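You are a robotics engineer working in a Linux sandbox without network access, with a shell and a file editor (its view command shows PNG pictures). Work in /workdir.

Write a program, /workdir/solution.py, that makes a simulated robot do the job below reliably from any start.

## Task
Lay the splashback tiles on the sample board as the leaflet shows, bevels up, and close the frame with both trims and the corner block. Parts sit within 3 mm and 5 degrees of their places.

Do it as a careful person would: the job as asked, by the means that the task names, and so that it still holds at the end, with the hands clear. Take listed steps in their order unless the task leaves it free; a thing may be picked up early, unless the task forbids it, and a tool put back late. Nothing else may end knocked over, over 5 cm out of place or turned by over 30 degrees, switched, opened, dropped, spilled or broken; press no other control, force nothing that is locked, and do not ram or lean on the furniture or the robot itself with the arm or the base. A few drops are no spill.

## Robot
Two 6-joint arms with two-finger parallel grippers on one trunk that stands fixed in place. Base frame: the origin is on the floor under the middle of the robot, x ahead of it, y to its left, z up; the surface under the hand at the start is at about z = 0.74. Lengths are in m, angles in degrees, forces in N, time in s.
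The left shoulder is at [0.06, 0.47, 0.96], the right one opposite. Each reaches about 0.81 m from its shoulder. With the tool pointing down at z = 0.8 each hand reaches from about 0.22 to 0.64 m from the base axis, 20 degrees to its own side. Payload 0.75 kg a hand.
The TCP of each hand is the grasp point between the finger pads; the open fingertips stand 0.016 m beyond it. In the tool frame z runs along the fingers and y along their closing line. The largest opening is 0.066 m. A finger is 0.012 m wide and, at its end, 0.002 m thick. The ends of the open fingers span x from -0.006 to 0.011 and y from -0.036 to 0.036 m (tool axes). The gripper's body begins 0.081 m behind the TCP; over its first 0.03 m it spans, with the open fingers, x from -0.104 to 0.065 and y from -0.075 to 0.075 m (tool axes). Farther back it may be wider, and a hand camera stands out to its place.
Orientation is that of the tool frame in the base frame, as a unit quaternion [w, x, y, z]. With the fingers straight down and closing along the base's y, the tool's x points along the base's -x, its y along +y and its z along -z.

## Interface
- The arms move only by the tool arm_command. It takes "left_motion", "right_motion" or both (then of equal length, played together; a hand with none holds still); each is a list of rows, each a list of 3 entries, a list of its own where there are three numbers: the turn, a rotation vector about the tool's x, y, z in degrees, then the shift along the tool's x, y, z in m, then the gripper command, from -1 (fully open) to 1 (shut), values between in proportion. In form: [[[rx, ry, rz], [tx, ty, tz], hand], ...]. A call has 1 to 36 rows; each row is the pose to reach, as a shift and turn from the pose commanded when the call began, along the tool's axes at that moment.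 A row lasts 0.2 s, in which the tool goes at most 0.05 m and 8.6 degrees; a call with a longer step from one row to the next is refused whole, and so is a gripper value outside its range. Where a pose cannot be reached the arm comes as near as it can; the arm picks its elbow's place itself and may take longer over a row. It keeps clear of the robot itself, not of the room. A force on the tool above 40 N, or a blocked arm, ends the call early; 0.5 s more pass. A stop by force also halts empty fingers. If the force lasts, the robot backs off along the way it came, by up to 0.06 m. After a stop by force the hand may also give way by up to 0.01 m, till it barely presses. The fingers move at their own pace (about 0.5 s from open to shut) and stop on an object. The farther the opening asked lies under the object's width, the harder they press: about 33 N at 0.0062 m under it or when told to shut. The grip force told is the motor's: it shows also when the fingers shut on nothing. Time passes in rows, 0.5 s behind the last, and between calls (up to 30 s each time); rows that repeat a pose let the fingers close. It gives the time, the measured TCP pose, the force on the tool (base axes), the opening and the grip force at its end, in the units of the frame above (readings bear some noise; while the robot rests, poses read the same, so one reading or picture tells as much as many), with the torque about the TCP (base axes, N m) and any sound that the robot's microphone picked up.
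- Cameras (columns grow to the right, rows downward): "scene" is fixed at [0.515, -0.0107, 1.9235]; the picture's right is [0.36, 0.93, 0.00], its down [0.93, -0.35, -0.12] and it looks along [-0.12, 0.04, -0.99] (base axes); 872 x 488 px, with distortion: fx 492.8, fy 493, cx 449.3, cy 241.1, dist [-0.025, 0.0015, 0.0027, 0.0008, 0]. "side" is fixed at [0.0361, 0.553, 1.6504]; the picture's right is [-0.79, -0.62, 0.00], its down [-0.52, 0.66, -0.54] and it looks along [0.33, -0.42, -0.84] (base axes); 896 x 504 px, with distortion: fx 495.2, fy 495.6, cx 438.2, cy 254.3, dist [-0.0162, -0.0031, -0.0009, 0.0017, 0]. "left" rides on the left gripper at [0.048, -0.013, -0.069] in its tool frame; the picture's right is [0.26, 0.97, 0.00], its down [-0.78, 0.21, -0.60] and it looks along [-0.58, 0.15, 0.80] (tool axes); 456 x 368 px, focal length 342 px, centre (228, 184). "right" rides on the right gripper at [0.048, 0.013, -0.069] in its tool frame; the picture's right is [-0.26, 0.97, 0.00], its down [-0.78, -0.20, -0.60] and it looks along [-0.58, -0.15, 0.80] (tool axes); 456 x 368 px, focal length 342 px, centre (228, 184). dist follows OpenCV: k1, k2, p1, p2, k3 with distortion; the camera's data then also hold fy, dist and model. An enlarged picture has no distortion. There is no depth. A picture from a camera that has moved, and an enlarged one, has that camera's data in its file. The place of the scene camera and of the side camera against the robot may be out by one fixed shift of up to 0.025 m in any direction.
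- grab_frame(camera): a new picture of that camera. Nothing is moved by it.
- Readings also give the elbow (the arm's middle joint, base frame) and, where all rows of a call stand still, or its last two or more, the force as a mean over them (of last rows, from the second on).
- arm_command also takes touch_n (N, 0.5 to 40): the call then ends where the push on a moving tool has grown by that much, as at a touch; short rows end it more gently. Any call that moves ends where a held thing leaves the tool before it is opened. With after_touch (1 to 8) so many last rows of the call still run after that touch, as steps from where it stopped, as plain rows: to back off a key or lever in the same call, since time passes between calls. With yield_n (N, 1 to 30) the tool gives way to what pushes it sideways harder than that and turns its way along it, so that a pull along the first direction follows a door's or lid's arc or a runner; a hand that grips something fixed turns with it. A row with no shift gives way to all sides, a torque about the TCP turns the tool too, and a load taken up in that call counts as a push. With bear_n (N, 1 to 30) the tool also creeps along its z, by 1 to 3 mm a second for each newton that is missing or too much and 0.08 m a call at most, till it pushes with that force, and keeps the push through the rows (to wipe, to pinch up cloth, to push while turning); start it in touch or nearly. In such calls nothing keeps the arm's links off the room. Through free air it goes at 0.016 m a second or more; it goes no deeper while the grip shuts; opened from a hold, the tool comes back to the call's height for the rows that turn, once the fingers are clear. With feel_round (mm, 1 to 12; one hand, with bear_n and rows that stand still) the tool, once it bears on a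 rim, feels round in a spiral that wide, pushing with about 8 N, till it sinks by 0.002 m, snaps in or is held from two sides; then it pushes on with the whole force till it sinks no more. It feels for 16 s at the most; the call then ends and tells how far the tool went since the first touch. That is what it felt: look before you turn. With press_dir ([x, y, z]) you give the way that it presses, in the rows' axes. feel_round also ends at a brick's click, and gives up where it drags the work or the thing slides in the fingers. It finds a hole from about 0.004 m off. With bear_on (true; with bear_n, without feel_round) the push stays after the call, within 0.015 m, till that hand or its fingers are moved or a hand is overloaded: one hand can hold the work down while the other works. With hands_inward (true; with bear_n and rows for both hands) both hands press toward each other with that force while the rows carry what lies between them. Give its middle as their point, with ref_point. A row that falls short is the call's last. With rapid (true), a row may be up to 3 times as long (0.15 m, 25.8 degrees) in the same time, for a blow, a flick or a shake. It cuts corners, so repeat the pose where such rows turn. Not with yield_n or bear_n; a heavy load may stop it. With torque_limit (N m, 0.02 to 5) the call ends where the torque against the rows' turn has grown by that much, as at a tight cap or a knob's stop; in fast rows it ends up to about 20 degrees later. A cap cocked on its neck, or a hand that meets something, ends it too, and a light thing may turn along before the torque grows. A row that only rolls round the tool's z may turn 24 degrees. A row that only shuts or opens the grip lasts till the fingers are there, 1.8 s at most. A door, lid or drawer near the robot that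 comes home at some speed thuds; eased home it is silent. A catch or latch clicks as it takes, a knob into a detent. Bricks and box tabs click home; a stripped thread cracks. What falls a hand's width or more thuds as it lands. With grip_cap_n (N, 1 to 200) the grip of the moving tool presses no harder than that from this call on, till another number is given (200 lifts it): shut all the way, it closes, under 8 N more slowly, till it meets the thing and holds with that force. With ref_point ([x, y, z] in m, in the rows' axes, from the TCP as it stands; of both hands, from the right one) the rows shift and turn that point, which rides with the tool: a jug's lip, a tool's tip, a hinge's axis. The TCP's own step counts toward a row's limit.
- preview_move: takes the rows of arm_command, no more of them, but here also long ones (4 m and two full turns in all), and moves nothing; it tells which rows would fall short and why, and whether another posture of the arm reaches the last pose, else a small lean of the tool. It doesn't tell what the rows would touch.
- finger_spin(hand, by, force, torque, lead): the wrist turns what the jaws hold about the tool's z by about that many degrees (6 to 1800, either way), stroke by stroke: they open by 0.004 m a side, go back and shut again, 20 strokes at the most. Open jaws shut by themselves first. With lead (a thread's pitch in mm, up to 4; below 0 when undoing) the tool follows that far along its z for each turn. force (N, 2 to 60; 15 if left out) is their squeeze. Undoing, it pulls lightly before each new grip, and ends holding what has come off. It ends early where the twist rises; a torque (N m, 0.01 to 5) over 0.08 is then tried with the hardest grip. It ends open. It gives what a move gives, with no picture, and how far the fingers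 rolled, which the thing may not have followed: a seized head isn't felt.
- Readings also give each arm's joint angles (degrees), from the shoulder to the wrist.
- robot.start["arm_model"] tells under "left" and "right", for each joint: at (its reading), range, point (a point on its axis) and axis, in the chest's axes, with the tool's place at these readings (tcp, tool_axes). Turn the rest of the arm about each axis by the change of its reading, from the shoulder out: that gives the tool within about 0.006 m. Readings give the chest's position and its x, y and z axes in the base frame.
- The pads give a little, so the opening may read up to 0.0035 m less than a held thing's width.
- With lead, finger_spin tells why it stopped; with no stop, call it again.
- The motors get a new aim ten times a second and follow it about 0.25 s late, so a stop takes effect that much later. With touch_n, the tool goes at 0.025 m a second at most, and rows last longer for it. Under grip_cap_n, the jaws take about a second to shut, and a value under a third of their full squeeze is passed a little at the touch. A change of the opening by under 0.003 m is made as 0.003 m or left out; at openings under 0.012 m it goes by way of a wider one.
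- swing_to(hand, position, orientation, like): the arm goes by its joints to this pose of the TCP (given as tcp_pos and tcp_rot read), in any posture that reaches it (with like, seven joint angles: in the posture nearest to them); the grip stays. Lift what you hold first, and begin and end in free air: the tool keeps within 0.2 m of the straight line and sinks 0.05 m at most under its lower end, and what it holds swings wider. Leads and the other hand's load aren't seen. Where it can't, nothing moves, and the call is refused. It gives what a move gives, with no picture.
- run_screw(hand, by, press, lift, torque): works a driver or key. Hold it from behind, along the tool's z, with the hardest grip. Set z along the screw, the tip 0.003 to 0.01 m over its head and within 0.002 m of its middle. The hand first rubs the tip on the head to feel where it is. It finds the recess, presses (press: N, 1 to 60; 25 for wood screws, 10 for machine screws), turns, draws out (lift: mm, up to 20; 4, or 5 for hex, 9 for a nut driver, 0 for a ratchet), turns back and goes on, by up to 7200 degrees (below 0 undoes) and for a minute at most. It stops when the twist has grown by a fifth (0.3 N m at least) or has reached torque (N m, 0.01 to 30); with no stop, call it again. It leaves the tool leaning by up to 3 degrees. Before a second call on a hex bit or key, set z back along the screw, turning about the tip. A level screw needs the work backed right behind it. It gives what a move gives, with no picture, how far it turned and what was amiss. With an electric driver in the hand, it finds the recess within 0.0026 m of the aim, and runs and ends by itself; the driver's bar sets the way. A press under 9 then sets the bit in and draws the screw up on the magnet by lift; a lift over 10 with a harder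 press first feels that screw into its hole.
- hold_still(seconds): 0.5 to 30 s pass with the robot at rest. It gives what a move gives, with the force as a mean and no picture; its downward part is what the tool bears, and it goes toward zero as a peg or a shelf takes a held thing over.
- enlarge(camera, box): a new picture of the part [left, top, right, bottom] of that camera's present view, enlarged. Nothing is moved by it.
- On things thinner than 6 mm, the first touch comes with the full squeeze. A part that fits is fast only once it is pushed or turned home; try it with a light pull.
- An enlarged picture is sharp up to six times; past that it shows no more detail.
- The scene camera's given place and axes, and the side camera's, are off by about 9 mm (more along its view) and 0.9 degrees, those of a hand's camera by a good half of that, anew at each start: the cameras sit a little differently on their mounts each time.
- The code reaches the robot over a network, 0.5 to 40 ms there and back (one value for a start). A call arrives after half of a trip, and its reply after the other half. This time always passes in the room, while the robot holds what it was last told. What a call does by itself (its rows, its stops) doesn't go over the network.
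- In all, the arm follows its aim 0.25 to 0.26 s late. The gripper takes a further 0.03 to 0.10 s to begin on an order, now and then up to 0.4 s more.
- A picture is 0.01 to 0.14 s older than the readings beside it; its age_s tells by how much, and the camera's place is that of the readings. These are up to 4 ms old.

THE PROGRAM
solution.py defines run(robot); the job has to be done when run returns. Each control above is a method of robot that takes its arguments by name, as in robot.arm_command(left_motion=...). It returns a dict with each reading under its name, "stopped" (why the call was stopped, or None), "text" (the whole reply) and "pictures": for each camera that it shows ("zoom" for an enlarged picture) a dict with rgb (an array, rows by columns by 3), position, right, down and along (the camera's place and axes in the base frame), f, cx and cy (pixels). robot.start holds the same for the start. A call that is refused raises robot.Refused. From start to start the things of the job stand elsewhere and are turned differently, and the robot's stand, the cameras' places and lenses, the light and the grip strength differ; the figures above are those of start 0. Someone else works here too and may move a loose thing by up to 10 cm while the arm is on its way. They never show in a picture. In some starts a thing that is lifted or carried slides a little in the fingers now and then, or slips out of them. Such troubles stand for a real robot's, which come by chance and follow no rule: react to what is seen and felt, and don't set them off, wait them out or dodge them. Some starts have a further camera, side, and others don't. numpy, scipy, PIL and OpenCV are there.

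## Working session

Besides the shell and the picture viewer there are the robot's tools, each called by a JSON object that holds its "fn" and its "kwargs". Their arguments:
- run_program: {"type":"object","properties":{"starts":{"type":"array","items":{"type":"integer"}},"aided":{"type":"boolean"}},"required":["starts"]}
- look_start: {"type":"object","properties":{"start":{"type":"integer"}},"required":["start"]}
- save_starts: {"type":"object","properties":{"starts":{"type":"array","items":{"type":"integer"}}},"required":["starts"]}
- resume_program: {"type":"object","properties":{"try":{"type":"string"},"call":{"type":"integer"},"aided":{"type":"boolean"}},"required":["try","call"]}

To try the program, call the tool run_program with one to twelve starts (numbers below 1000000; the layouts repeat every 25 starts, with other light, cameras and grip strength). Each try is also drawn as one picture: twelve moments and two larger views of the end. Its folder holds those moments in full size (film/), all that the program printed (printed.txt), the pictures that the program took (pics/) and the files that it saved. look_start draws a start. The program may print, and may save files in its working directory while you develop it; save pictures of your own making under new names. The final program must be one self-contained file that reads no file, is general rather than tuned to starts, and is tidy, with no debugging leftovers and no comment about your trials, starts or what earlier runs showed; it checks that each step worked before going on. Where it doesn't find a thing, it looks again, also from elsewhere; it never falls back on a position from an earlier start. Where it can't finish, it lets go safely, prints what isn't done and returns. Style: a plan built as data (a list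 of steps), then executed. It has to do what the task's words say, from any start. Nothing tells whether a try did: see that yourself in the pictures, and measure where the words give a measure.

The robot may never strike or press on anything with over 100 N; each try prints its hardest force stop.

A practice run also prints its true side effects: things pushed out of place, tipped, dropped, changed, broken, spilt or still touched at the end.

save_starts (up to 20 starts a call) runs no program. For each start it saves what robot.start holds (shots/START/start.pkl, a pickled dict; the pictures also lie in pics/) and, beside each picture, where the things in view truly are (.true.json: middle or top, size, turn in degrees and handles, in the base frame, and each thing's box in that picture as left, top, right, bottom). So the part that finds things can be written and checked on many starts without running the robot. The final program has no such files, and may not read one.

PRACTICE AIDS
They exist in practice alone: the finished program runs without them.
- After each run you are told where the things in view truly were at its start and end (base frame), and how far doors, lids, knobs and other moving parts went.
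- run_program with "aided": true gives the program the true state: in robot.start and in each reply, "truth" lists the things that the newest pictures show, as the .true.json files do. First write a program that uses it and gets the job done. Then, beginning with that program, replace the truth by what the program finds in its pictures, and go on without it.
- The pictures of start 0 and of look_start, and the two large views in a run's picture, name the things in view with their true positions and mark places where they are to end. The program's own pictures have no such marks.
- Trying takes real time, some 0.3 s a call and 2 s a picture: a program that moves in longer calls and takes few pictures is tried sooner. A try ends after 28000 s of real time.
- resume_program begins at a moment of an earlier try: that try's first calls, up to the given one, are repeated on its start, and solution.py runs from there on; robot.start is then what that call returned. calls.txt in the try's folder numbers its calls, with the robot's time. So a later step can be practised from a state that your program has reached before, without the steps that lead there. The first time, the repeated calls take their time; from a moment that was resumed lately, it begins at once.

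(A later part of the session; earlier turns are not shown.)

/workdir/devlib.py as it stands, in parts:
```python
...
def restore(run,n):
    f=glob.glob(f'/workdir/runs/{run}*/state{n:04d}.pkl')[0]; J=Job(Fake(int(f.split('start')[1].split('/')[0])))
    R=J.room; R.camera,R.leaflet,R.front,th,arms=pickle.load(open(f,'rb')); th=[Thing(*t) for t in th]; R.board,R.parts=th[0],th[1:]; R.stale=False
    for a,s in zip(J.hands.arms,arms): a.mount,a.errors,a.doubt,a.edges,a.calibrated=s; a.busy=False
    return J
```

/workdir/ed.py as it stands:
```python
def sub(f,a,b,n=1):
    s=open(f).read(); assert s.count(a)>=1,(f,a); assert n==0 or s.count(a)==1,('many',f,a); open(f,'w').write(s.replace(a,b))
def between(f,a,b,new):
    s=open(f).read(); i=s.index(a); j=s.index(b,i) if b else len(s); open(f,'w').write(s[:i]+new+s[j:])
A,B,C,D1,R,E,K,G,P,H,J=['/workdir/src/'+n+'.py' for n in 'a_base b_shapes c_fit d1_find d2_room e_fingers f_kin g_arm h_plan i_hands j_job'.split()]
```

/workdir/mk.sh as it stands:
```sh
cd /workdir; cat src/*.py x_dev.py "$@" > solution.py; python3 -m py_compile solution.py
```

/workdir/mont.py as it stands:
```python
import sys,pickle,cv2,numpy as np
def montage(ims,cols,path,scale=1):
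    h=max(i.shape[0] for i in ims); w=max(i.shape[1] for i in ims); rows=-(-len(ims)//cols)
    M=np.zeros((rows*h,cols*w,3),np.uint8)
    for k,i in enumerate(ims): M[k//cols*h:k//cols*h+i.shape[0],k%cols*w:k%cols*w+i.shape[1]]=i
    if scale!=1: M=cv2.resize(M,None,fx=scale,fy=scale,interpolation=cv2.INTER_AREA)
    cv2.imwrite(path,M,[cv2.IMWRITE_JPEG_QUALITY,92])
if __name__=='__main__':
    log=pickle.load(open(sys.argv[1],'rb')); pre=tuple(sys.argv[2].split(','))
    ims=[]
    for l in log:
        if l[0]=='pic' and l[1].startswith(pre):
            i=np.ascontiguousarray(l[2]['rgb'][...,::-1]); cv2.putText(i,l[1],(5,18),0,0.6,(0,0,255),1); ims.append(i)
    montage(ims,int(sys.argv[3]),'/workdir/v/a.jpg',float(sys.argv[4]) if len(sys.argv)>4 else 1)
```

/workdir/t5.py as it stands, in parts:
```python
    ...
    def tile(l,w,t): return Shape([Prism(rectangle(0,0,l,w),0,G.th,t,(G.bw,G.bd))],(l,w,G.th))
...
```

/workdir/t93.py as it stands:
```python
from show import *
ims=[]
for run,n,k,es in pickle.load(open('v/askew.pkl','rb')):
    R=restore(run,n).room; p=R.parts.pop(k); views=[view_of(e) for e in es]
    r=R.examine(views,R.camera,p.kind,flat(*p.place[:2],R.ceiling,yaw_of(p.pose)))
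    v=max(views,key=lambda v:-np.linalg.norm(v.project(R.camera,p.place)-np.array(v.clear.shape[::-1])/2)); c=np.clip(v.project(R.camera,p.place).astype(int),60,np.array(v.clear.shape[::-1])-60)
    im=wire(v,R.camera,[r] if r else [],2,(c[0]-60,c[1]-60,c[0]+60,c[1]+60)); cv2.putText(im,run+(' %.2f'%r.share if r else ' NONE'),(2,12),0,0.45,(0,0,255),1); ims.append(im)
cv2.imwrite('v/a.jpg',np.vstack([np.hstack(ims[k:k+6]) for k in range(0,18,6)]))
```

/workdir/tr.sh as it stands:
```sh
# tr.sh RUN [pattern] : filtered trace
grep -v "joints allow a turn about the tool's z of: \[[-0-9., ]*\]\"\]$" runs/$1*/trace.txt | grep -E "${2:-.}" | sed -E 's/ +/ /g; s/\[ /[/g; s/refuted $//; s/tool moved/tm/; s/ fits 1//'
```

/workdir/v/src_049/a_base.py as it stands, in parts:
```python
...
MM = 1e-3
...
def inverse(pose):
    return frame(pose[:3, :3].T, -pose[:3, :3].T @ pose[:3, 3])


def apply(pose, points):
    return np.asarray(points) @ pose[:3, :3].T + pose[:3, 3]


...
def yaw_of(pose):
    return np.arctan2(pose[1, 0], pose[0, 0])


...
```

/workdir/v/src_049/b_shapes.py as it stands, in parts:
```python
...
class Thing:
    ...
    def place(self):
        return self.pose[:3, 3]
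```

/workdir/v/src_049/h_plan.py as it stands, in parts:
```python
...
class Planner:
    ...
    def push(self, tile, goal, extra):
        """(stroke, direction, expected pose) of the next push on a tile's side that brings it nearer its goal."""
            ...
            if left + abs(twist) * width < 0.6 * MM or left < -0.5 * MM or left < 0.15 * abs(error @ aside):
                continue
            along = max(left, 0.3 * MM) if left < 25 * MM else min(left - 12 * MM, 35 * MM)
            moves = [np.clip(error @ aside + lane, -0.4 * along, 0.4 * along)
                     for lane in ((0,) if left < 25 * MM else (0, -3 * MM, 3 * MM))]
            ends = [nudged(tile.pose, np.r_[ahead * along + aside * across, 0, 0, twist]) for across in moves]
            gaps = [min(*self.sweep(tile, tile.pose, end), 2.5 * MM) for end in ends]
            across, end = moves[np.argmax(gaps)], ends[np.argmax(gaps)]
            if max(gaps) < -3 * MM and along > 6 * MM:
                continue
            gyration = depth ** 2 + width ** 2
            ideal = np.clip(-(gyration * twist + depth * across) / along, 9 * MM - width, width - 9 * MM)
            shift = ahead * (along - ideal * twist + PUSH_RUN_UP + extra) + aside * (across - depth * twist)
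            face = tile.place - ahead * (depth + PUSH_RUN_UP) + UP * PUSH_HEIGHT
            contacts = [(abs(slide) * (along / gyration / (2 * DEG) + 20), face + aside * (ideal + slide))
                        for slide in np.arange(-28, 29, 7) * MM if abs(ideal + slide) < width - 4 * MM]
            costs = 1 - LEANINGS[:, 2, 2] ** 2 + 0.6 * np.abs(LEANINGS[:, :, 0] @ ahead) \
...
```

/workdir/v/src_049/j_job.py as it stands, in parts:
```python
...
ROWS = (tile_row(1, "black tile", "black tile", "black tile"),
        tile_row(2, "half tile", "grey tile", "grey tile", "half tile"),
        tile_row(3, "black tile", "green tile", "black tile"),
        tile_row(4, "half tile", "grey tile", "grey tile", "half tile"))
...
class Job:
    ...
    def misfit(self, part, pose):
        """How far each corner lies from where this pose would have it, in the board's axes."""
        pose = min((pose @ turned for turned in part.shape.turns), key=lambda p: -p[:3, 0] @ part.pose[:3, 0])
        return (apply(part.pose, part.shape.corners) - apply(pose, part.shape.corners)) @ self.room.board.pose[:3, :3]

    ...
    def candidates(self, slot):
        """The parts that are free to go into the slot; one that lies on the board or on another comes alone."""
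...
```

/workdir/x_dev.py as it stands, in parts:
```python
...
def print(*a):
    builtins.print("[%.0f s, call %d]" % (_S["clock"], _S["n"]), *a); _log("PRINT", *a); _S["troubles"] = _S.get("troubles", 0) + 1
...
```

```bash
cd /workdir && bash tr.sh 048_start206 '(1557|1569|1581|1586|1591|1627|1649) +survey' | sed -E 's/laid: 0.* 13:/ 13:/' ; cat > t99.py <<'E'
from devlib import *
J=restore('048_start206',1303); J.begun.update(sum(ROWS,()))
slot=ROWS[3][3]
print(J.room.board.place)
for aim in [(0.8,0.4)]:
    goal=J.place(slot,np.multiply(aim,MM))
    tile,*_=J.candidates(slot)
    print(tile.place, J.misfit(tile,goal)/MM)
    old=J.planner.stroke
    def st(part,costs,contacts,offset,shift):
        r=old(part,costs,contacts,offset,shift); print('stroke',len(contacts),shift/MM,[(round(c,2),(apply(inverse(J.room.board.pose),p)/MM).round(1)) for c,p in contacts],r and r.cost); return r
    J.planner.stroke=st
    print(J.planner.push(tile,goal,0))
for p in J.room.parts: print(p.kind,(apply(inverse(J.room.board.pose),p.place)/MM).round(1),round(np.degrees(yaw_of(p.pose)),1))
E
python3 t99.py
```

```text
2370.6 1557 survey: pics to #544; 17 parts, missing [];  13:1.2,-3.8/1.8 14:0.1,0.4/-0.4 15:-0.1,-0.1/0.0 16:1.3,-3.5/0.1
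2397.9 1569 survey: pics to #547; 17 parts, missing [];  13:1.0,-4.7/2.0 14:0.1,0.3/-0.4 15:-0.1,-0.1/0.0 16:-1.4,-1.6/0.4 short:b(-100.9_-307.4_18.6_|_0.0_4.2_0.4)
2397.9 1581 survey: pics to #559; 17 parts, missing [];  13:1.0,-4.7/2.0 14:0.1,0.3/-0.4 15:-0.1,-0.0/0.0 16:-1.4,-1.6/0.4 short:b(-100.9_-307.4_18.6_|_0.0_4.2_0.4)
2419.5 1586 survey: pics to #561; 17 parts, missing [];  13:1.0,-4.7/1.9 14:0.1,0.4/-0.5 15:-0.1,-0.0/0.0 16:1.7,0.5/0.2 short:b(-97.8_-305.3_16.5_|_34.5_-0.0_0.2)
2431.3 1591 survey: pics to #563; 17 parts, missing [];  13:1.0,-2.6/2.0 14:0.1,0.4/-0.4 15:-0.1,-0.1/0.0 16:1.4,-2.2/0.1
2494.8 1627 survey: pics to #570; 17 parts, missing [];  13:0.7,-3.4/2.4 14:0.1,0.4/-0.4 15:-0.2,-0.1/0.0 16:-4.3,-0.7/0.1 short:b(-103.8_-306.5_18.3_|_0.0_4.0_0.1)
2519.7 1649 survey: pics to #578; 17 parts, missing [];  13:0.8,-2.1/2.4 14:-0.0,0.4/-0.3 15:-0.1,-0.1/0.0 16:1.3,-1.8/0.1
[0.65 0.13 0.74]
[ 0.48 -0.15  0.75] [[ 0.87 -6.97  0.  ]
 [ 0.85 -5.75 -0.  ]
 [-0.37 -5.77 -0.  ]
 [-0.35 -6.98  0.  ]]
None
grey tile [-171.9  -97.8   11.6] -90.0
black tile [-24.1 -49.1  11.6] -90.4
black tile [ -24.2 -248.2   11.6] 89.6
black tile [ -24.1 -148.2   11.6] -90.5
green tile [-122.5 -148.2   11.6] 89.7
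half tile [-73.3 -24.3  11.6] -90.5
half tile [ -73.3 -272.1   11.6] -0.5
short trim [ 108.9 -484.2   -0. ] 153.9
corner block [ -74.2 -617.4   -0. ] 41.1
grey tile [-73.3 -97.9  11.6] -90.4
grey tile [ -73.3 -196.5   11.6] -90.4
black tile [-122.9  -49.4   11.6] -90.1
black tile [-122.4 -246.9   11.6] 89.8
half tile [-172.8  -24.2   11.6] -0.2
long trim [-168.  171.    0.] -59.7
half tile [-172.7 -278.6   11.6] 1.0
grey tile [-172.2 -201.6   11.6] -89.3
```

```bash
cd /workdir && python3 - <<'E'
from ed import *
sub(P,"if max(gaps) < -3 * MM and along > 6 * MM:","if max(gaps) < -3 * MM and along > 8 * MM:")
E
python3 t99.py | head -8; head -30 t79.py; echo ----; head -30 t72.py; echo ----; head -30 t58.py; ls v/sv_* | wc -l; df -h /workdir | tail -1
```

```text
[0.65 0.13 0.74]
[ 0.48 -0.15  0.75] [[ 0.87 -6.97  0.  ]
 [ 0.85 -5.75 -0.  ]
 [-0.37 -5.77 -0.  ]
 [-0.35 -6.98  0.  ]]
stroke 6 [-0.88 10.47  0.  ] [(np.float64(3.59), array([-155.3, -306.8,   14.4])), (np.float64(2.4), array([-162.3, -306.9,   14.4])), (np.float64(1.2), array([-169.3, -307.1,   14.4])), (np.float64(0.0), array([-176.3, -307.3,   14.4])), (np.float64(1.2), array([-183.3, -307.5,   14.4])), (np.float64(2.4), array([-190.3, -307.6,   14.4]))] 1.0202977774310438
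(Stroke(cost=np.float64(1.0202977774310438), arm=<devlib.Arm object at 0x7fd36ec60190>, part=Thing(kind='half tile', pose=array([[ 1.  , -0.02,  0.  ,  0.48],
       [ 0.02,  1.  ,  0.  , -0.15],
from devlib import *
import sys,time
rng=np.random.default_rng(0)
V=len(sys.argv)>1 and sys.argv[1]=='v'
S={}
def note(k,v=1): S[k]=S.get(k,0)+v
def follow(self,path,opening=None,free=True):
    path=np.array(path); note('calls'); note('rows',len(path))
    over=np.maximum(JOINT_LOW-path,path-JOINT_HIGH).max(0)/DEG
    if over.max()>1.0: S.setdefault('over',[]).append((int(over.argmax()),round(over.max(),1)))
    if opening is not None: self.opening=opening; self.width=opening
    if J.room.leaflet is not None and len(path):
        G=lambda q:min(J.room.headroom(apply(self.tool_at(q),J.hands.outline(self))),body_gap(self,q,J.hands.outline(self))); h=min(G(q) for q in path); S['head']=min(S.get('head',999),round(h*1e3))
        bx=min(np.max([0.185-p[:,0],p[:,1]+0.54,-0.73-p[:,1],p[:,2]-0.15],0).min() for p in (apply(inverse(J.room.board.pose)@self.tool_at(q),J.hands.outline(self)) for q in path)); S['box']=min(S.get('box',999),round(bx*1e3))
        if False:
            import traceback
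            k=int(np.argmin([np.max([0.185-p[:,0],p[:,1]+0.54,-0.73-p[:,1],p[:,2]-0.15],0).min() for p in (apply(inverse(J.room.board.pose)@self.tool_at(q),J.hands.outline(self)) for q in path)]))
            p=apply(inverse(J.room.board.pose)@self.tool_at(path[k]),J.hands.outline(self)); i=np.max([0.185-p[:,0],p[:,1]+0.54,-0.73-p[:,1],p[:,2]-0.15],0).argmin()
            print('   !! box',round(bx*1e3),self.side,[f.name for f in traceback.extract_stack()[-6:-1]],k,len(path),p[i].round(3),i,round(G(path[k])*1e3))
        if h<2*MM and V:
            import traceback
            print('   !! head',round(h*1e3),self.side,[f.name for f in traceback.extract_stack()[-6:-1]],'load',self.load and self.load.kind,'from',self.tool[:3,3].round(3),'to',self.tool_at(path[-1])[:3,3].round(3),'ends',[round(1e3*G(q)) for q in (self.q,path[-1])])
    self.q=np.clip(path[-1],JOINT_LOW-DEG,JOINT_HIGH+0.6*DEG); self.aim=self.q
Arm.follow=follow; Arm.settle=lambda *a,**k:None
def fingers(self,o): self.opening=o; self.width=o+9*MM if self.load is None and o<self.width else o; note('calls')
Arm.set_fingers=fingers
def swing(self,q): self.q=self.aim=q; note('calls')
Arm.swing=swing
def look(self,arm,part=None,guesses=(),rough=False):
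    note('looks')
----
# forget parts of a cached full survey, and seek them again without memory
from show import *
import time
rng=np.random.default_rng(int(sys.argv[1])); N=bad=0; t0=time.time()
for c in sorted(glob.glob('v/sv_03*.pkl'),reverse=True)[int(sys.argv[1])::2]:
    run=c[5:-4]; S=pickle.load(open(c,'rb'))
    if run=='036_start188' or len(S)<3 or time.time()-t0>520: continue
    for n in rng.choice(sorted(S),3,replace=False):
        views=[view_of(e) for e in S[n]]; R=restore(run,n).room
        if R.missing(*STOCK): continue
        R.memory=TableMap(views,R.camera,*WORK_AREA).rgb; R.photograph=lambda *a:views
        loose=[p for p in R.parts if R.support(p.place)==TABLE_Z] or R.parts
        out=[p for p in dict.fromkeys([loose[k] for k in rng.choice(len(loose),2)]+[R.parts[rng.integers(17)]])]
        for p in out: R.parts.remove(p); R.lost+=[p]*int(R.support(p.place)>TABLE_Z)
        R.survey()
        for p in out:
            N+=1; d=min((np.linalg.norm(q.place-p.place) for q in R.parts if q.kind==p.kind),default=9)
            if d>1.5*MM: bad+=1; print(run,n,p.kind,(p.place*1000).round(),'d %.1f'%(d/MM),'missing',R.missing(p.kind),[(q.kind,(q.place*1000).round().tolist(),round(float(q.share),2)) for q in R.parts if q.share<0.82],flush=True)
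print(N,'forgotten',bad,'not found again')
----
# regression on cached surveys: first survey from scratch, and recheck of later full surveys
from show import *
import sys,time
mode=sys.argv[1]; seen=set()
for c in sorted(glob.glob('v/sv_*.pkl'),reverse=True)[int(sys.argv[2])::int(sys.argv[3])]:
    run=c[5:-4]; s=int(run.split('start')[1])
    if len(sys.argv)>4 and not any(a in run for a in sys.argv[4:]): continue
    S=pickle.load(open(c,'rb'))
    if not S: continue
    for n in sorted(S)[:1] if mode=='first' else sorted(S)[1:]:
        es=S[n]; views=[view_of(e) for e in es]; old=[Thing(*t) for t in es[0]['after']]
        if mode=='first':
            if s in seen: continue
            seen.add(s); R=Room(Fake(s)); R.camera=es[0]['given'].copy()
            for v in views: v.clear[:]=1
            R.photograph=lambda *a:views; R.survey()
            T=R.board.pose@inverse(old[0].pose)
        else:
            R=restore(run,n).room; R.recheck(views); T=np.eye(4)
            if R.missing(*STOCK): R.search(views,R.camera)
        out=[]
        for p in R.parts:
            d,o=min(((np.linalg.norm((T@o.pose)[:3,3]-p.place),o) for o in old if o.kind==p.kind),key=lambda x:x[0],default=(9,None))
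            a=o and abs(wrap(yaw_of(T@o.pose)-yaw_of(p.pose),p.shape.period))/DEG
            if d>0.6*MM or a>(4 if p.kind=='corner block' else 0.8) or p.toppled or not R.rests(p): out.append('%s d %.1f a %.1f %s%s'%(p.kind,d/MM,a or 0,'TOPPLED'*p.toppled,'' if R.rests(p) else 'ASKEW'))
        f=fit(views,R.camera,KNOWN,R.things,{},(2,)); low=[(p.kind,round(float(f.share(p)),2)) for p in R.parts if f.share(p)<0.75 or not f.confirms(p)]
        miss=[k for k in STOCK if R.missing(k)]
        print(run,n,'ok' if not(out or low or miss) else (out,'low',low,'missing',miss),flush=True)
81
/dev/vda        252G   21G   62G  25% /
```

```bash
cd /workdir && sed -n 30,80p t79.py; (timeout 560 python3 t79.py $(seq 0 12) > v/o79a.txt 2>&1 &) ; timeout 560 python3 t79.py $(seq 13 24) > v/o79b.txt 2>&1; sleep 5; cut -c1-260 v/o79a.txt v/o79b.txt
```

```text
    note('looks')
    if part:
        part.pose=guesses[0][0].copy()
        c=arm.tool@arm.mount; l=apply(inverse(c),part.place); px=342*l[:2]/l[2]
        if part is not arm.load and (abs(px[0])>170 or abs(px[1])>150): S.setdefault('offview',[]).append((part.kind,px.round().tolist()))
    return True
Hands.look=look; Room.refine=lambda *a:None; Hands.picture=lambda *a:None
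fit_mount=lambda shots,m:(m,1.0)
import devlib; devlib.fit_mount=fit_mount
class NoFit:
    def refutes(s,p): return False
devlib.fit=lambda *a,**k:NoFit(); Hands.glance=lambda *a:(None,(None,None,None)); Arm.rock=lambda *a:None; Arm.nudge=lambda *a:None
def survey(self,points=None): self.stale=False; note('surveys' if points is None else 'views')
Room.survey=survey
_carry,_push,_bear,_put=Hands.carry,Hands.push,Hands.bear_on,Hands.put
def tiltof(R): return round(np.degrees(np.arccos(min(1,-R[2,2]))))
def carry(self,plan):
    note('relay' if len(plan.spots)==1 and not plan.spots[0].drop else 'carry'); p0=plan.part.place.copy(); _carry(self,plan)
    if not plan.spots[0].drop: plan.part.pose=plan.part.pose@flat(*rng.normal(0,0.7*MM,2),0,rng.normal(0,0.5*DEG))
    S['maxcost']=max(S.get('maxcost',0),round(float(plan.cost),1))
    if V: print('  carry',plan.arm.side,plan.part.kind,(p0[:2]*1e3).round(),'->',(apply(inverse(J.room.board.pose),plan.part.place)[:2]*1e3).round(1),'cost %.1f'%plan.cost,'tilt',tiltof(plan.grip),'off',round(apply(plan.grip,TIP)[0]*1e3))
def push(self,stroke,ahead,expected):
    tile=stroke.part; note('push'); _push(self,stroke,ahead,expected); tile.pose=shifted(tile.pose@flat(*rng.normal(0,0.4*MM,2),0,rng.normal(0,0.4*DEG)),ahead*rng.normal(0,0.7*MM))
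    for a,b in 6*list(itertools.permutations([t for t in J.room.things if t is J.room.board or np.linalg.norm(t.place-tile.place)<0.12],2)):
        if a is not J.room.board: a.pose=shifted(a.pose,overlap(a,b)/2)
    S['pushcost']=max(S.get('pushcost',0),round(float(stroke.cost),1))
    if V: print('    push',stroke.arm.side,(stroke.shift[:2]*1e3).round(1),'cost %.1f'%stroke.cost,'tilt',tiltof(stroke.start),'lean %.2f flat %.2f'%(stroke.start[:3,2]@ahead,stroke.start[:3,0]@ahead))
def bear(self,stroke):
    r=_bear(self,stroke)
    if np.abs(stroke.shift[:2]).max()>0:
        note('drag'); p=min(J.room.parts,key=lambda t:t.shape.solids[0].depth(apply(inverse(t.pose),apply(stroke.start,TIP)))*-1)
        if V: print('  drag',p.kind,p.place[:2].round(3),stroke.shift.round(3),tiltof(stroke.start))
    return 0.0
Hands.carry,Hands.push,Hands.bear_on=carry,push,bear

def scatter(part,near,lo,hi,anywhere):
    R=J.room
    for _ in range(40):
        p=near+heading(rng.uniform(0,7))*rng.uniform(lo,hi); lv=R.support(p)
        pose=flat(p[0],p[1],lv,yaw_of(part.pose)+anywhere*rng.normal(0,0.6))
        c=apply(pose,part.shape.corners)
        if (anywhere or lv==TABLE_Z) and c[:,0].min()>R.front-0.01 and min(np.hypot(*(p-s)[:2]) for s in SHOULDERS.values())<0.735 and all(R.support(k)==lv for k in c) and J.planner.gap(part,pose)>(0.5*MM if anywhere else 6*MM):
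            part.pose=pose; return True
    return False
_inspect=Hands.inspect
def inspect(self,arm,part,rot):
    if rng.random()<0.04:
        loose=[p for p in J.room.parts if J.aside(p)]
        p=part if rng.random()<0.5 or not loose else loose[rng.integers(len(loose))]
        if J.aside(p) and scatter(p,p.place,0.04,0.1,False):
            note('moved')
0 OK t 29 {calls: 446, head: 8, carry: 20, slips: 3, askew: 3, maxcost: 3.7, push: 19, pushcost: 1.7, relay: 2, moved: 1, drag: 1}
1 OK t 34 {calls: 468, head: 19, carry: 23, maxcost: 3.6, push: 19, pushcost: 1.4, relay: 3, slips: 4, askew: 3, drag: 2, moved: 3}
2 OK t 39 {calls: 462, head: 4, carry: 19, maxcost: 2.7, push: 17, pushcost: 2.0, relay: 6, slips: 3, askew: 3, moved: 1, drag: 1}
3 OK t 60 {calls: 516, head: 24, carry: 18, slips: 1, askew: 1, maxcost: 6.8, push: 27, pushcost: 1.6, relay: 4, drag: 1, moved: 1}
4 OK t 35 {calls: 449, head: 12, carry: 19, maxcost: 4.6, push: 18, pushcost: 1.5, relay: 4, slips: 3, askew: 3, drag: 1}
5 OK t 28 {calls: 408, head: 5, carry: 19, maxcost: 3.3, push: 19, pushcost: 1.8, slips: 1, askew: 1, relay: 1, moved: 1}
6 OK t 48 {calls: 519, head: 31, carry: 18, maxcost: 5.7, push: 25, pushcost: 1.5, relay: 4, slips: 1, askew: 1, drag: 3}
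7 OK t 31 {calls: 463, head: 21, carry: 19, maxcost: 4.4, push: 24, pushcost: 1.4, drag: 2, slips: 1, askew: 1, moved: 1}
8 OK t 55 {calls: 461, head: 15, carry: 18, maxcost: 4.5, push: 23, pushcost: 1.3, relay: 2, slips: 1, askew: 1, drag: 1}
9 OK t 52 {calls: 505, head: 21, carry: 19, maxcost: 4.8, push: 25, pushcost: 1.3, relay: 5, slips: 4, askew: 3, moved: 1}
10 OK t 38 {calls: 548, head: 17, carry: 19, maxcost: 5.0, push: 29, pushcost: 2.0, relay: 3, drag: 3, slips: 2, askew: 2}
13 OK t 23 {calls: 390, head: 8, carry: 18, maxcost: 2.5, push: 15, pushcost: 1.6, relay: 2, slips: 1, askew: 1}
14 OK t 26 {calls: 414, head: 22, carry: 20, maxcost: 3.3, push: 17, pushcost: 1.9, slips: 3, askew: 2, relay: 2, moved: 1}
15 OK t 47 {calls: 430, head: 6, carry: 17, maxcost: 4.3, push: 20, pushcost: 1.8, relay: 2, drag: 1}
16 OK t 59 {calls: 489, head: 2, carry: 20, maxcost: 2.8, push: 17, pushcost: 1.8, relay: 6, slips: 4, askew: 3, moved: 2, drag: 3}
17 OK t 29 {calls: 441, head: 11, carry: 20, maxcost: 2.9, push: 21, pushcost: 1.8, relay: 1, slips: 3, askew: 3}
18 OK t 30 {calls: 441, head: 3, carry: 22, slips: 4, askew: 4, maxcost: 4.8, push: 20, pushcost: 1.8, relay: 1, moved: 1}
19 OK t 65 {calls: 504, head: 1, carry: 21, slips: 4, askew: 3, maxcost: 4.3, push: 24, pushcost: 1.4, relay: 2, moved: 1, drag: 2}
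20 OK t 27 {calls: 422, head: 4, carry: 17, maxcost: 4.9, push: 20, pushcost: 1.8, relay: 2, moved: 1}
21 OK t 74 {calls: 509, head: 24, carry: 18, maxcost: 4.9, push: 25, pushcost: 1.2, relay: 5, drag: 1, moved: 1, slips: 2, askew: 1}
22 OK t 29 {calls: 429, head: 24, carry: 17, maxcost: 5.1, push: 21, pushcost: 1.8, relay: 2, moved: 1}
23 OK t 25 {calls: 433, head: 6, carry: 21, maxcost: 3.6, push: 19, pushcost: 1.7, relay: 1, slips: 4, askew: 3, moved: 1}
24 OK t 26 {calls: 441, head: 8, carry: 21, maxcost: 3.5, push: 19, pushcost: 1.8, relay: 1, slips: 4, askew: 4, drag: 1}
```

```bash
cd /workdir && sleep 45; tail -2 v/o79a.txt | cut -c1-200; (timeout 520 python3 t58.py first 0 1 > v/o58a.txt 2>&1 &) ; timeout 520 python3 t72.py 0 > v/o72.txt 2>&1; cut -c1-220 v/o72.txt; grep -c ' ok$' v/o58a.txt; grep -v ' ok$' v/o58a.txt | cut -c1-250
```

```text
11 OK t 26 {calls: 469, head: 4, carry: 20, maxcost: 3.5, push: 22, pushcost: 1.9, relay: 2, slips: 3, askew: 2, drag: 1}
12 OK t 39 {calls: 438, head: -14, carry: 19, maxcost: 4.4, push: 19, pushcost: 1.7, drag: 3, relay: 1, slips: 3, askew: 3}
035_start135 1004 grey tile [597.  32. 752.] d 1.5 missing 0 []
35
036_start188 11 (['grey tile d 0.7 a 0.0 ', 'black tile d 0.7 a 0.0 '], 'low', [], 'missing', [])
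```

```bash
cd /workdir && sed -n 80,120p t79.py; cat v/o72.txt | tail -3; (timeout 500 python3 t91.py > v/o91.txt 2>&1; timeout 300 python3 t93.py > v/o93.txt 2>&1 &) & timeout 300 python3 t79.py v 12 | grep -B3 -A2 '!!' | cut -c1-260; wait; cut -c1-220 v/o91.txt
```

```text
            note('moved')
            if V: print('   moved',p.kind,p.place[:2])
            if p is part: raise Trouble('sim moved')
    _inspect(self,arm,part,rot)
def put(self,arm,spots):
    if rng.random()<SLIP:
        part=arm.load; u=rng.random()
        if scatter(part,part.place*(1-u)+spots[0].pose[:3,3]*u,0,0.02,True):
            note('slips'); arm.load=None
            if V: print('   slip',part.kind,part.place[:2])
            raise Trouble('sim slip')
    _put(self,arm,spots)
Hands.inspect,Hands.put=inspect,put
import builtins
def print(*a,**k):
    if isinstance(a[0],str) and a[0].startswith(('Trouble','While')):
        if 'sim ' not in a[0]: S.setdefault('troubles',[]).append(a[0][9:])
        if not V: return
    builtins.print(*a,**k)
devlib.print=print

def rerest(p):
    R=J.room; below=[t for t in R.things if t is not p and (t is R.board or t.place[2]<p.place[2]-1.5*MM)]
    p.pose=R.resting(p,below)
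    if R.rests(p): p.pose=R.levelled(p.pose)
def survey(self,points=None):
    self.stale=False
    for p in sorted(self.parts,key=lambda p:p.place[2]):
        if not self.rests(p) and not J.settled(p): rerest(p)
Room.survey=survey
def look(self,arm,part=None,guesses=(),rough=False):
    if part: part.pose=(guesses[0][0] if part is arm.load or J.room.rests(part) else part.pose).copy()
    return True
Hands.look=look
def put(self,arm,spots):
    if rng.random()<0.13 and S.get('slips',0)<4:
        part=arm.load; old=part.pose
        for _ in range(6):
            u=rng.random(); p=old[:3,3]*(1-u)+spots[0].pose[:3,3]*u+np.r_[rng.normal(0,0.012,2),0]+0.06*np.sin(np.pi*u)*heading(arm.bearing(old[:3,3]))*rng.random()
            part.pose=flat(p[0],p[1],0.79,yaw_of(old)+u*wrap(yaw_of(spots[0].pose)-yaw_of(old),np.pi)+rng.normal(0,0.3)); rerest(part)
            if not J.room.rests(part) and part.pose[2,2]>0.9: break
035_start135 1004 grey tile [597.  32. 752.] d 1.5 missing 0 []
    push left [15.8  3.5] cost 0.2 tilt 25 lean 0.42 flat 0.01
  carry right half tile [ 450. -218.] -> [ -86.1 -273.9] cost 0.6 tilt 0 off 0
    push right [16.6  1.5] cost 0.2 tilt 25 lean 0.37 flat -0.03
   !! head 1 left ['carry', 'carry', 'put', 'put', 'travel'] load black tile from [0.27 0.47 0.76] to [0.4  0.15 0.8 ] ends [2, 102]
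  carry left black tile [257. 492.] -> [-136.9  -52.5] cost 4.4 tilt 43 off -13
    push left [17.8  3.5] cost 0.3 tilt 25 lean 0.37 flat -0.03
--
  carry left grey tile [399. 140.] -> [-184.7 -102.5] cost 0.6 tilt 0 off 0
    push left [16.2  3.7] cost 0.4 tilt 15 lean 0.26 flat -0.01
    push left [ 5.7 -0.2] cost 0.4 tilt 25 lean 0.30 flat -0.04
   !! head -14 left ['carry', 'carry', 'put', 'put', 'travel'] load grey tile from [0.27 0.34 0.76] to [ 0.35 -0.01  0.8 ] ends [-14, 54]
  carry left grey tile [257. 342.] -> [-184.6 -200.1] cost 2.1 tilt 30 off 0
    push left [16.1  2.4] cost 0.4 tilt 15 lean 0.26 flat -0.00
    push right [0.6 8.2] cost 1.7 tilt 15 lean 0.25 flat -0.48
  carry right corner block [ 358. -352.] -> [-207.  -305.8] cost 0.2 tilt 0 off 0
   !! head -3 right ['do', 'pin', 'fetch', 'bear', 'bear_on'] load None from [0.23 0.06 0.77] to [0.31 0.04 0.75] ends [11, 31]
  drag long trim [0.24 0.13] [0.06 0.   0.  ] 25
  carry right long trim [300. 132.] -> [-207.  -148.9] cost 2.7 tilt 12 off -44
024_start102 359 half tile [-100. -344.    5.] tilt 11 ['1.0 0.77 t15', '1.1 0.83 t15']
024_start110 513 green tile [-140. -145.   16.] tilt 5 ['0.3 1.00 t5', '0.3 1.00 t5']
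024_start110 959 half tile [ -75. -272.   17.] tilt 11 ['5.4 1.00 t0', '5.4 1.00 t0']
026_start102 63 corner block [-202. -305.   18.] tilt 45 ['10.7 1.00 t0', '10.7 1.00 t0']
026_start37 65 corner block [-203. -307.   18.] tilt 44 ['9.9 1.00 t0', '9.9 1.00 t0']
027_start108 239 short trim [ -20. -375.    6.] tilt 4 ['0.4 0.99 t4', '0.4 0.99 t4']
033_start123 330 half tile [ -96. -341.    6.] tilt 11 ['0.2 0.95 t12', '0.2 0.95 t12']
034_start134 1078 half tile [-166.  -25.   15.] tilt 7 ['8.8 1.00 t0', '8.8 1.00 t0']
036_start179 73 black tile [-44. -41.  19.] tilt 10 ['1.1 0.97 t8', '1.1 0.97 t8']
037_start176 188 black tile [-204.  -82.   17.] tilt 8 ['0.5 0.98 t8', '0.5 0.98 t8']
037_start188 1007 corner block [-207. -310.   19.] tilt 60 [None, None]
037_start188 1260 corner block [-226. -303.    7.] tilt 59 [None, None]
041_start16 70 black tile [-142. -429.    4.] tilt 14 ['1.3 0.96 t12', '1.3 0.96 t12']
042_start16 632 half tile [-183. -295.   19.] tilt 20 ['1.0 0.89 t20', '1.0 0.89 t20']
044_start16 85 black tile [-26. -50.  21.] tilt 2 [None, None]
044_start16 280 black tile [-28. -54.  22.] tilt 1 [None, None]
045_start212 704 grey tile [-218.   74.    7.] tilt 8 ['0.5 0.99 t8', '0.5 0.99 t8']
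045_start214 122 black tile [-31. -41.  18.] tilt 10 ['1.8 0.98 t9', '1.8 0.98 t9']
```

```bash
cd /workdir && cut -c1-220 v/o93.txt; (timeout 540 python3 t58.py later 0 3 > v/o58b.txt 2>&1 &) ; timeout 400 python3 t87.py 5 300 2>&1 | tail -8 | cut -c1-200; rm -f v/drop*_*.pkl; sleep 100; grep -c ' ok$' v/o58b.txt; grep -v ' ok$' v/o58b.txt | cut -c1-250
```

```text
54 dropped 0 bad 0 off
106
036_start199 921 (['grey tile d 0.7 a 1.5 ', 'black tile d 1.4 a 0.0 '], 'low', [], 'missing', [])
036_start189 153 (['black tile d 0.7 a 0.0 '], 'low', [], 'missing', [])
036_start189 306 (['black tile d 0.8 a 0.1 '], 'low', [], 'missing', [])
036_start189 433 (['black tile d 0.8 a 0.1 '], 'low', [], 'missing', [])
036_start189 639 (['black tile d 0.7 a 0.0 '], 'low', [], 'missing', [])
036_start189 661 (['black tile d 0.7 a 0.1 '], 'low', [], 'missing', [])
036_start189 752 (['black tile d 0.7 a 0.0 '], 'low', [], 'missing', [])
036_start189 809 (['black tile d 0.7 a 0.1 '], 'low', [], 'missing', [])
036_start179 73 (['black tile d 1.1 a 0.1 ASKEW'], 'low', [], 'missing', [])
034_start127 846 (['half tile d 0.7 a 0.0 '], 'low', [], 'missing', [])
033_start144 618 (['black tile d 0.7 a 0.0 '], 'low', [], 'missing', [])
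033_start144 765 (['black tile d 0.7 a 0.0 '], 'low', [], 'missing', [])
033_start144 787 (['black tile d 0.6 a 0.0 '], 'low', [], 'missing', [])
033_start144 906 (['black tile d 0.6 a 0.0 '], 'low', [], 'missing', [])
033_start123 330 (['half tile d 0.2 a 0.2 ASKEW'], 'low', [], 'missing', [])
033_start112 795 (['grey tile d 1.1 a 0.0 '], 'low', [], 'missing', [])
032_start115 479 (['half tile d 0.8 a 0.1 '], 'low', [], 'missing', [])
032_start115 632 (['half tile d 0.9 a 0.1 '], 'low', [], 'missing', [])
032_start115 793 (['half tile d 0.9 a 0.0 ', 'grey tile d 99.0 a 0.7 ', 'half tile d 98.1 a 0.1 '], 'low', [], 'missing', [])
032_start115 802 (['half tile d 1.1 a 0.0 ', 'grey tile d 99.0 a 0.7 ', 'half tile d 98.2 a 0.2 '], 'low', [], 'missing', [])
032_start115 853 (['half tile d 0.8 a 0.1 '], 'low', [], 'missing', [])
032_start115 968 (['half tile d 0.9 a 0.1 ', 'black tile d 0.7 a 0.0 '], 'low', [], 'missing', [])
029_start104 154 (['long trim d 0.2 a 0.0 TOPPLED'], 'low', [], 'missing', [])
027_start107 67 (['corner block d 0.0 a 90.0 TOPPLED'], 'low', [], 'missing', [])
027_start107 99 (['corner block d 0.0 a 89.8 TOPPLED'], 'low', [], 'missing', [])
027_start107 217 (['corner block d 0.0 a 89.8 TOPPLED'], 'low', [], 'missing', [])
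027_start107 326 (['corner block d 0.0 a 89.9 TOPPLED'], 'low', [], 'missing', [])
027_start107 470 (['corner block d 0.0 a 89.9 TOPPLED'], 'low', [], 'missing', [])
027_start107 584 (['corner block d 0.0 a 90.0 TOPPLED'], 'low', [], 'missing', [])
027_start107 697 (['corner block d 0.0 a 90.0 TOPPLED'], 'low', [], 'missing', [])
027_start107 810 (['corner block d 0.0 a 90.0 TOPPLED'], 'low', [], 'missing', [])
```

```bash
cd /workdir && pkill -f t58.py; SRC=v/src_046 timeout 200 python3 t58.py later 0 1 032_start115 | cut -c1-200 | tail -6; bash mk.sh x_drop4.py
```

```text
032_start115 479 (['half tile d 0.8 a 0.1 '], 'low', [], 'missing', [])
032_start115 632 (['half tile d 0.9 a 0.1 '], 'low', [], 'missing', [])
032_start115 793 (['half tile d 0.9 a 0.0 ', 'grey tile d 99.0 a 0.7 ', 'half tile d 98.1 a 0.1 '], 'low', [], 'missing', [])
032_start115 802 (['half tile d 1.1 a 0.0 ', 'grey tile d 99.0 a 0.7 ', 'half tile d 98.2 a 0.2 '], 'low', [], 'missing', [])
032_start115 853 (['half tile d 0.8 a 0.1 '], 'low', [], 'missing', [])
032_start115 968 (['half tile d 0.9 a 0.1 ', 'black tile d 0.7 a 0.0 '], 'low', [], 'missing', [])
```

{"fn": "run_program", "kwargs": {"starts": [218,206,216,221]}}

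```text
start 218: the program ran to its end; ended at 1279 s after 898 calls; force stops 0; side effects: none; picture: runs/049_start218/film.png
truly, at the start (base frame, m): black tile middle [0.543, 0.245, 0.745], turned -88.0 degrees; black tile middle [0.371, 0.263, 0.745], turned -88.0 degrees; black tile middle [0.322, -0.352, 0.745], turned -142.0 degrees; grey half tile middle [0.414, -0.236, 0.745], turned -98.0 degrees; grey tile middle [0.301, 0.292, 0.745], turned -86.0 degrees; grey tile middle [0.473, 0.412, 0.745], turned -79.0 degrees; grey half tile middle [0.703, -0.391, 0.745], turned 165.0 degrees; black tile middle [0.688, 0.279, 0.745], turned -168.0 degrees; green tile middle [0.371, -0.537, 0.745], turned 176.0 degrees; black tile middle [0.614, 0.432, 0.745], turned 114.0 degrees; grey half tile middle [0.54, -0.455, 0.745], turned 155.0 degrees; grey tile middle [0.373, 0.419, 0.745], turned -130.0 degrees; grey tile middle [0.452, 0.235, 0.745], turned -76.0 degrees; grey half tile middle [0.423, -0.317, 0.745], turned -18.0 degrees; short oak trim middle [0.624, -0.294, 0.747], turned -167.0 degrees; long oak trim middle [0.309, -0.085, 0.747], turned -84.0 degrees
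truly, at the end (base frame, m): black tile middle [0.441, 0.1, 0.757], turned -90.0 degrees; black tile middle [0.441, -0.099, 0.757], turned 90.0 degrees; black tile middle [0.54, -0.099, 0.757], turned 90.0 degrees; grey half tile middle [0.491, -0.124, 0.757], turned 0.0 degrees; grey tile middle [0.491, -0.048, 0.757], turned 90.0 degrees; grey tile middle [0.391, 0.05, 0.757], turned -90.0 degrees; grey half tile middle [0.392, -0.124, 0.757], turned 180.0 degrees; black tile middle [0.54, 0.001, 0.757], turned 90.0 degrees; green tile middle [0.442, 0.001, 0.757], turned 90.0 degrees; black tile middle [0.54, 0.1, 0.757], turned 90.0 degrees; grey half tile middle [0.49, 0.124, 0.757], turned 180.0 degrees; grey tile middle [0.392, -0.05, 0.757], turned -91.0 degrees; grey tile middle [0.491, 0.051, 0.757], turned -90.0 degrees; grey half tile middle [0.391, 0.124, 0.757], turned 90.0 degrees; short oak trim middle [0.465, -0.157, 0.759], turned 0.0 degrees; long oak trim middle [0.358, 0.0, 0.759], turned -90.0 degrees
[602 s, call 384] Trouble: dropped for a test.
[631 s, call 411] Trouble: dropped for a test.
[724 s, call 477] Trouble: dropped for a test.
[959 s, call 643] Trouble: dropped for a test.
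[1278 s, call 898] All tiles are laid and the frame is closed.
cpu 124 s

start 206: the program ran to its end; ended at 1818 s after 1200 calls; force stops 0; side effects: none; picture: runs/049_start206/film.png
truly, at the start (base frame, m): black tile middle [0.397, 0.467, 0.745], turned -79.0 degrees; black tile middle [0.498, 0.273, 0.745], turned -92.0 degrees; black tile middle [0.395, -0.232, 0.745], turned -81.0 degrees; grey half tile middle [0.475, -0.248, 0.745], turned -92.0 degrees; grey tile middle [0.405, 0.283, 0.745], turned 178.0 degrees; grey tile middle [0.575, 0.4, 0.745], turned -88.0 degrees; grey half tile middle [0.486, -0.419, 0.745], turned 99.0 degrees; black tile middle [0.728, 0.325, 0.745], turned -119.0 degrees; green tile middle [0.577, -0.351, 0.745], turned 66.0 degrees; black tile middle [0.77, 0.456, 0.745], turned 106.0 degrees; grey half tile middle [0.584, -0.542, 0.745], turned 167.0 degrees; grey tile middle [0.501, 0.531, 0.745], turned 41.0 degrees; grey tile middle [0.613, 0.234, 0.745], turned 84.0 degrees; grey half tile middle [0.547, -0.224, 0.745], turned -12.0 degrees; short oak trim middle [0.773, -0.335, 0.747], turned 154.0 degrees; long oak trim middle [0.374, 0.059, 0.747], turned -103.0 degrees
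truly, at the end (base frame, m): black tile middle [0.64, -0.099, 0.757], turned -90.0 degrees; black tile middle [0.64, 0.1, 0.757], turned -90.0 degrees; black tile middle [0.64, 0.0, 0.757], turned 90.0 degrees; grey half tile middle [0.493, 0.124, 0.757], turned 0.0 degrees; grey tile middle [0.491, -0.05, 0.757], turned -89.0 degrees; grey tile middle [0.591, 0.051, 0.757], turned -90.0 degrees; grey half tile middle [0.493, -0.124, 0.757], turned 91.0 degrees; black tile middle [0.542, 0.099, 0.757], turned 90.0 degrees; green tile middle [0.542, 0.0, 0.757], turned 90.0 degrees; black tile middle [0.542, -0.099, 0.757], turned 90.0 degrees; grey half tile middle [0.591, 0.124, 0.757], turned -90.0 degrees; grey tile middle [0.493, 0.05, 0.757], turned -90.0 degrees; grey tile middle [0.591, -0.05, 0.757], turned 90.0 degrees; grey half tile middle [0.591, -0.123, 0.757], turned -90.0 degrees; short oak trim middle [0.565, -0.157, 0.759], turned 180.0 degrees; long oak trim middle [0.458, 0.0, 0.759], turned -90.0 degrees
[79 s, call 47] Trouble: the black tile is not where it should be.
[814 s, call 505] Trouble: dropped for a test.
[1168 s, call 726] Trouble: dropped for a test.
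[1330 s, call 851] Trouble: dropped for a test.
[1817 s, call 1200] All tiles are laid and the frame is closed.
cpu 168 s

start 216: the program ran to its end; ended at 1682 s after 1089 calls; force stops 0; side effects: none; picture: runs/049_start216/film.png
truly, at the start (base frame, m): black tile middle [0.437, 0.366, 0.745], turned 87.0 degrees; black tile middle [0.446, 0.114, 0.745], turned -87.0 degrees; black tile middle [0.342, -0.51, 0.745], turned 3.0 degrees; grey half tile middle [0.525, -0.408, 0.745], turned 22.0 degrees; grey tile middle [0.355, 0.157, 0.745], turned -116.0 degrees; grey tile middle [0.521, 0.248, 0.745], turned -84.0 degrees; grey half tile middle [0.367, -0.409, 0.745], turned -111.0 degrees; black tile middle [0.667, 0.142, 0.745], turned -142.0 degrees; green tile middle [0.379, -0.657, 0.745], turned 39.0 degrees; black tile middle [0.713, 0.276, 0.745], turned -130.0 degrees; grey half tile middle [0.614, -0.623, 0.745], turned -115.0 degrees; grey tile middle [0.442, 0.251, 0.745], turned -90.0 degrees; grey tile middle [0.558, 0.107, 0.745], turned -101.0 degrees; grey half tile middle [0.445, -0.482, 0.745], turned -12.0 degrees; short oak trim middle [0.649, -0.505, 0.747], turned 18.0 degrees; long oak trim middle [0.332, -0.085, 0.747], turned -84.0 degrees
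truly, at the end (base frame, m): black tile middle [0.59, -0.249, 0.757], turned 90.0 degrees; black tile middle [0.59, -0.149, 0.757], turned -90.0 degrees; black tile middle [0.59, -0.05, 0.757], turned -90.0 degrees; grey half tile middle [0.54, -0.272, 0.757], turned -90.0 degrees; grey tile middle [0.541, -0.099, 0.757], turned -90.0 degrees; grey tile middle [0.541, -0.198, 0.757], turned -90.0 degrees; grey half tile middle [0.441, -0.273, 0.757], turned -180.0 degrees; black tile middle [0.491, -0.247, 0.757], turned -90.0 degrees; green tile middle [0.491, -0.149, 0.757], turned 90.0 degrees; black tile middle [0.491, -0.05, 0.757], turned 90.0 degrees; grey half tile middle [0.541, -0.025, 0.757], turned -90.0 degrees; grey tile middle [0.442, -0.199, 0.757], turned -90.0 degrees; grey tile middle [0.442, -0.1, 0.757], turned -90.0 degrees; grey half tile middle [0.442, -0.026, 0.757], turned -1.0 degrees; short oak trim middle [0.515, -0.307, 0.759], turned 0.0 degrees; long oak trim middle [0.408, -0.15, 0.759], turned -90.0 degrees
[366 s, call 230] Trouble: dropped for a test.
[426 s, call 266] Trouble: the right arm was stopped: stopped in row 5 (right hand): the held thing left the tool; the commanded pose is now the measured one.
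[733 s, call 450] Trouble: dropped for a test.
[760 s, call 476] Trouble: dropped for a test.
[1209 s, call 764] Trouble: the right arm was stopped: stopped in row 7 (right hand): the held thing left the tool; the commanded pose is now the measured one.
[1682 s, call 1089] All tiles are laid and the frame is closed.
cpu 182 s

start 221: the program ran to its end; ended at 1250 s after 799 calls; force stops 0; side effects: none; picture: runs/049_start221/film.png
truly, at the start (base frame, m): black tile middle [0.385, 0.407, 0.745], turned 91.0 degrees; black tile middle [0.479, 0.237, 0.745], turned -94.0 degrees; black tile middle [0.396, -0.294, 0.745], turned 137.0 degrees; grey half tile middle [0.497, -0.231, 0.745], turned -71.0 degrees; grey tile middle [0.383, 0.254, 0.745], turned 87.0 degrees; grey tile middle [0.726, 0.513, 0.745], turned -177.0 degrees; grey half tile middle [0.523, -0.355, 0.745], turned 147.0 degrees; black tile middle [0.724, 0.236, 0.745], turned -111.0 degrees; green tile middle [0.4, -0.465, 0.745], turned 130.0 degrees; black tile middle [0.597, 0.45, 0.745], turned -119.0 degrees; grey half tile middle [0.554, -0.441, 0.745], turned 25.0 degrees; grey tile middle [0.477, 0.431, 0.745], turned -47.0 degrees; grey tile middle [0.607, 0.28, 0.745], turned -87.0 degrees; grey half tile middle [0.612, -0.255, 0.745], turned 136.0 degrees; short oak trim middle [0.772, -0.357, 0.747], turned 9.0 degrees; long oak trim middle [0.378, -0.02, 0.747], turned -89.0 degrees
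truly, at the end (base frame, m): black tile middle [0.542, 0.099, 0.757], turned 90.0 degrees; black tile middle [0.64, -0.098, 0.757], turned -90.0 degrees; black tile middle [0.64, 0.001, 0.757], turned 90.0 degrees; grey half tile middle [0.497, -0.231, 0.745], turned -71.0 degrees; grey tile middle [0.591, -0.049, 0.757], turned -90.0 degrees; grey tile middle [0.726, 0.513, 0.745], turned -177.0 degrees; grey half tile middle [0.523, -0.355, 0.745], turned 147.0 degrees; black tile middle [0.8, 0.276, 0.745], turned -112.0 degrees; green tile middle [0.542, 0.0, 0.757], turned 90.0 degrees; black tile middle [0.64, 0.099, 0.757], turned 90.0 degrees; grey half tile middle [0.591, -0.123, 0.757], turned 90.0 degrees; grey tile middle [0.477, 0.431, 0.745], turned -47.0 degrees; grey tile middle [0.591, 0.051, 0.757], turned -90.0 degrees; grey half tile middle [0.591, 0.124, 0.757], turned 90.0 degrees; short oak trim middle [0.772, -0.357, 0.747], turned 9.0 degrees; long oak trim middle [0.415, -0.176, 0.747], turned -90.0 degrees
[876 s, call 526] Trouble: dropped for a test.
[1153 s, call 692] Trouble: no black tile can be reached.
[1153 s, call 701] Trouble: no black tile can be reached.
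[1153 s, call 710] Trouble: no black tile can be reached.
[1153 s, call 719] Trouble: no black tile can be reached.
[1228 s, call 759] Trouble: no black tile can be reached.
[1238 s, call 772] Trouble: no black tile can be reached.
[1238 s, call 781] Trouble: no black tile can be reached.
[1238 s, call 790] Trouble: no black tile can be reached.
[1238 s, call 799] Trouble: no black tile can be reached.
[1238 s, call 799] Not done: the black tile in row 3, place 3; the half tile in row 4, place 1; the grey tile in row 4, place 2; the grey tile in row 4, place 3; the half tile in row 4, place 4; the corner block on the corner pin; the long trim on the near pins; the short trim on the right pins.
cpu 114 s
```

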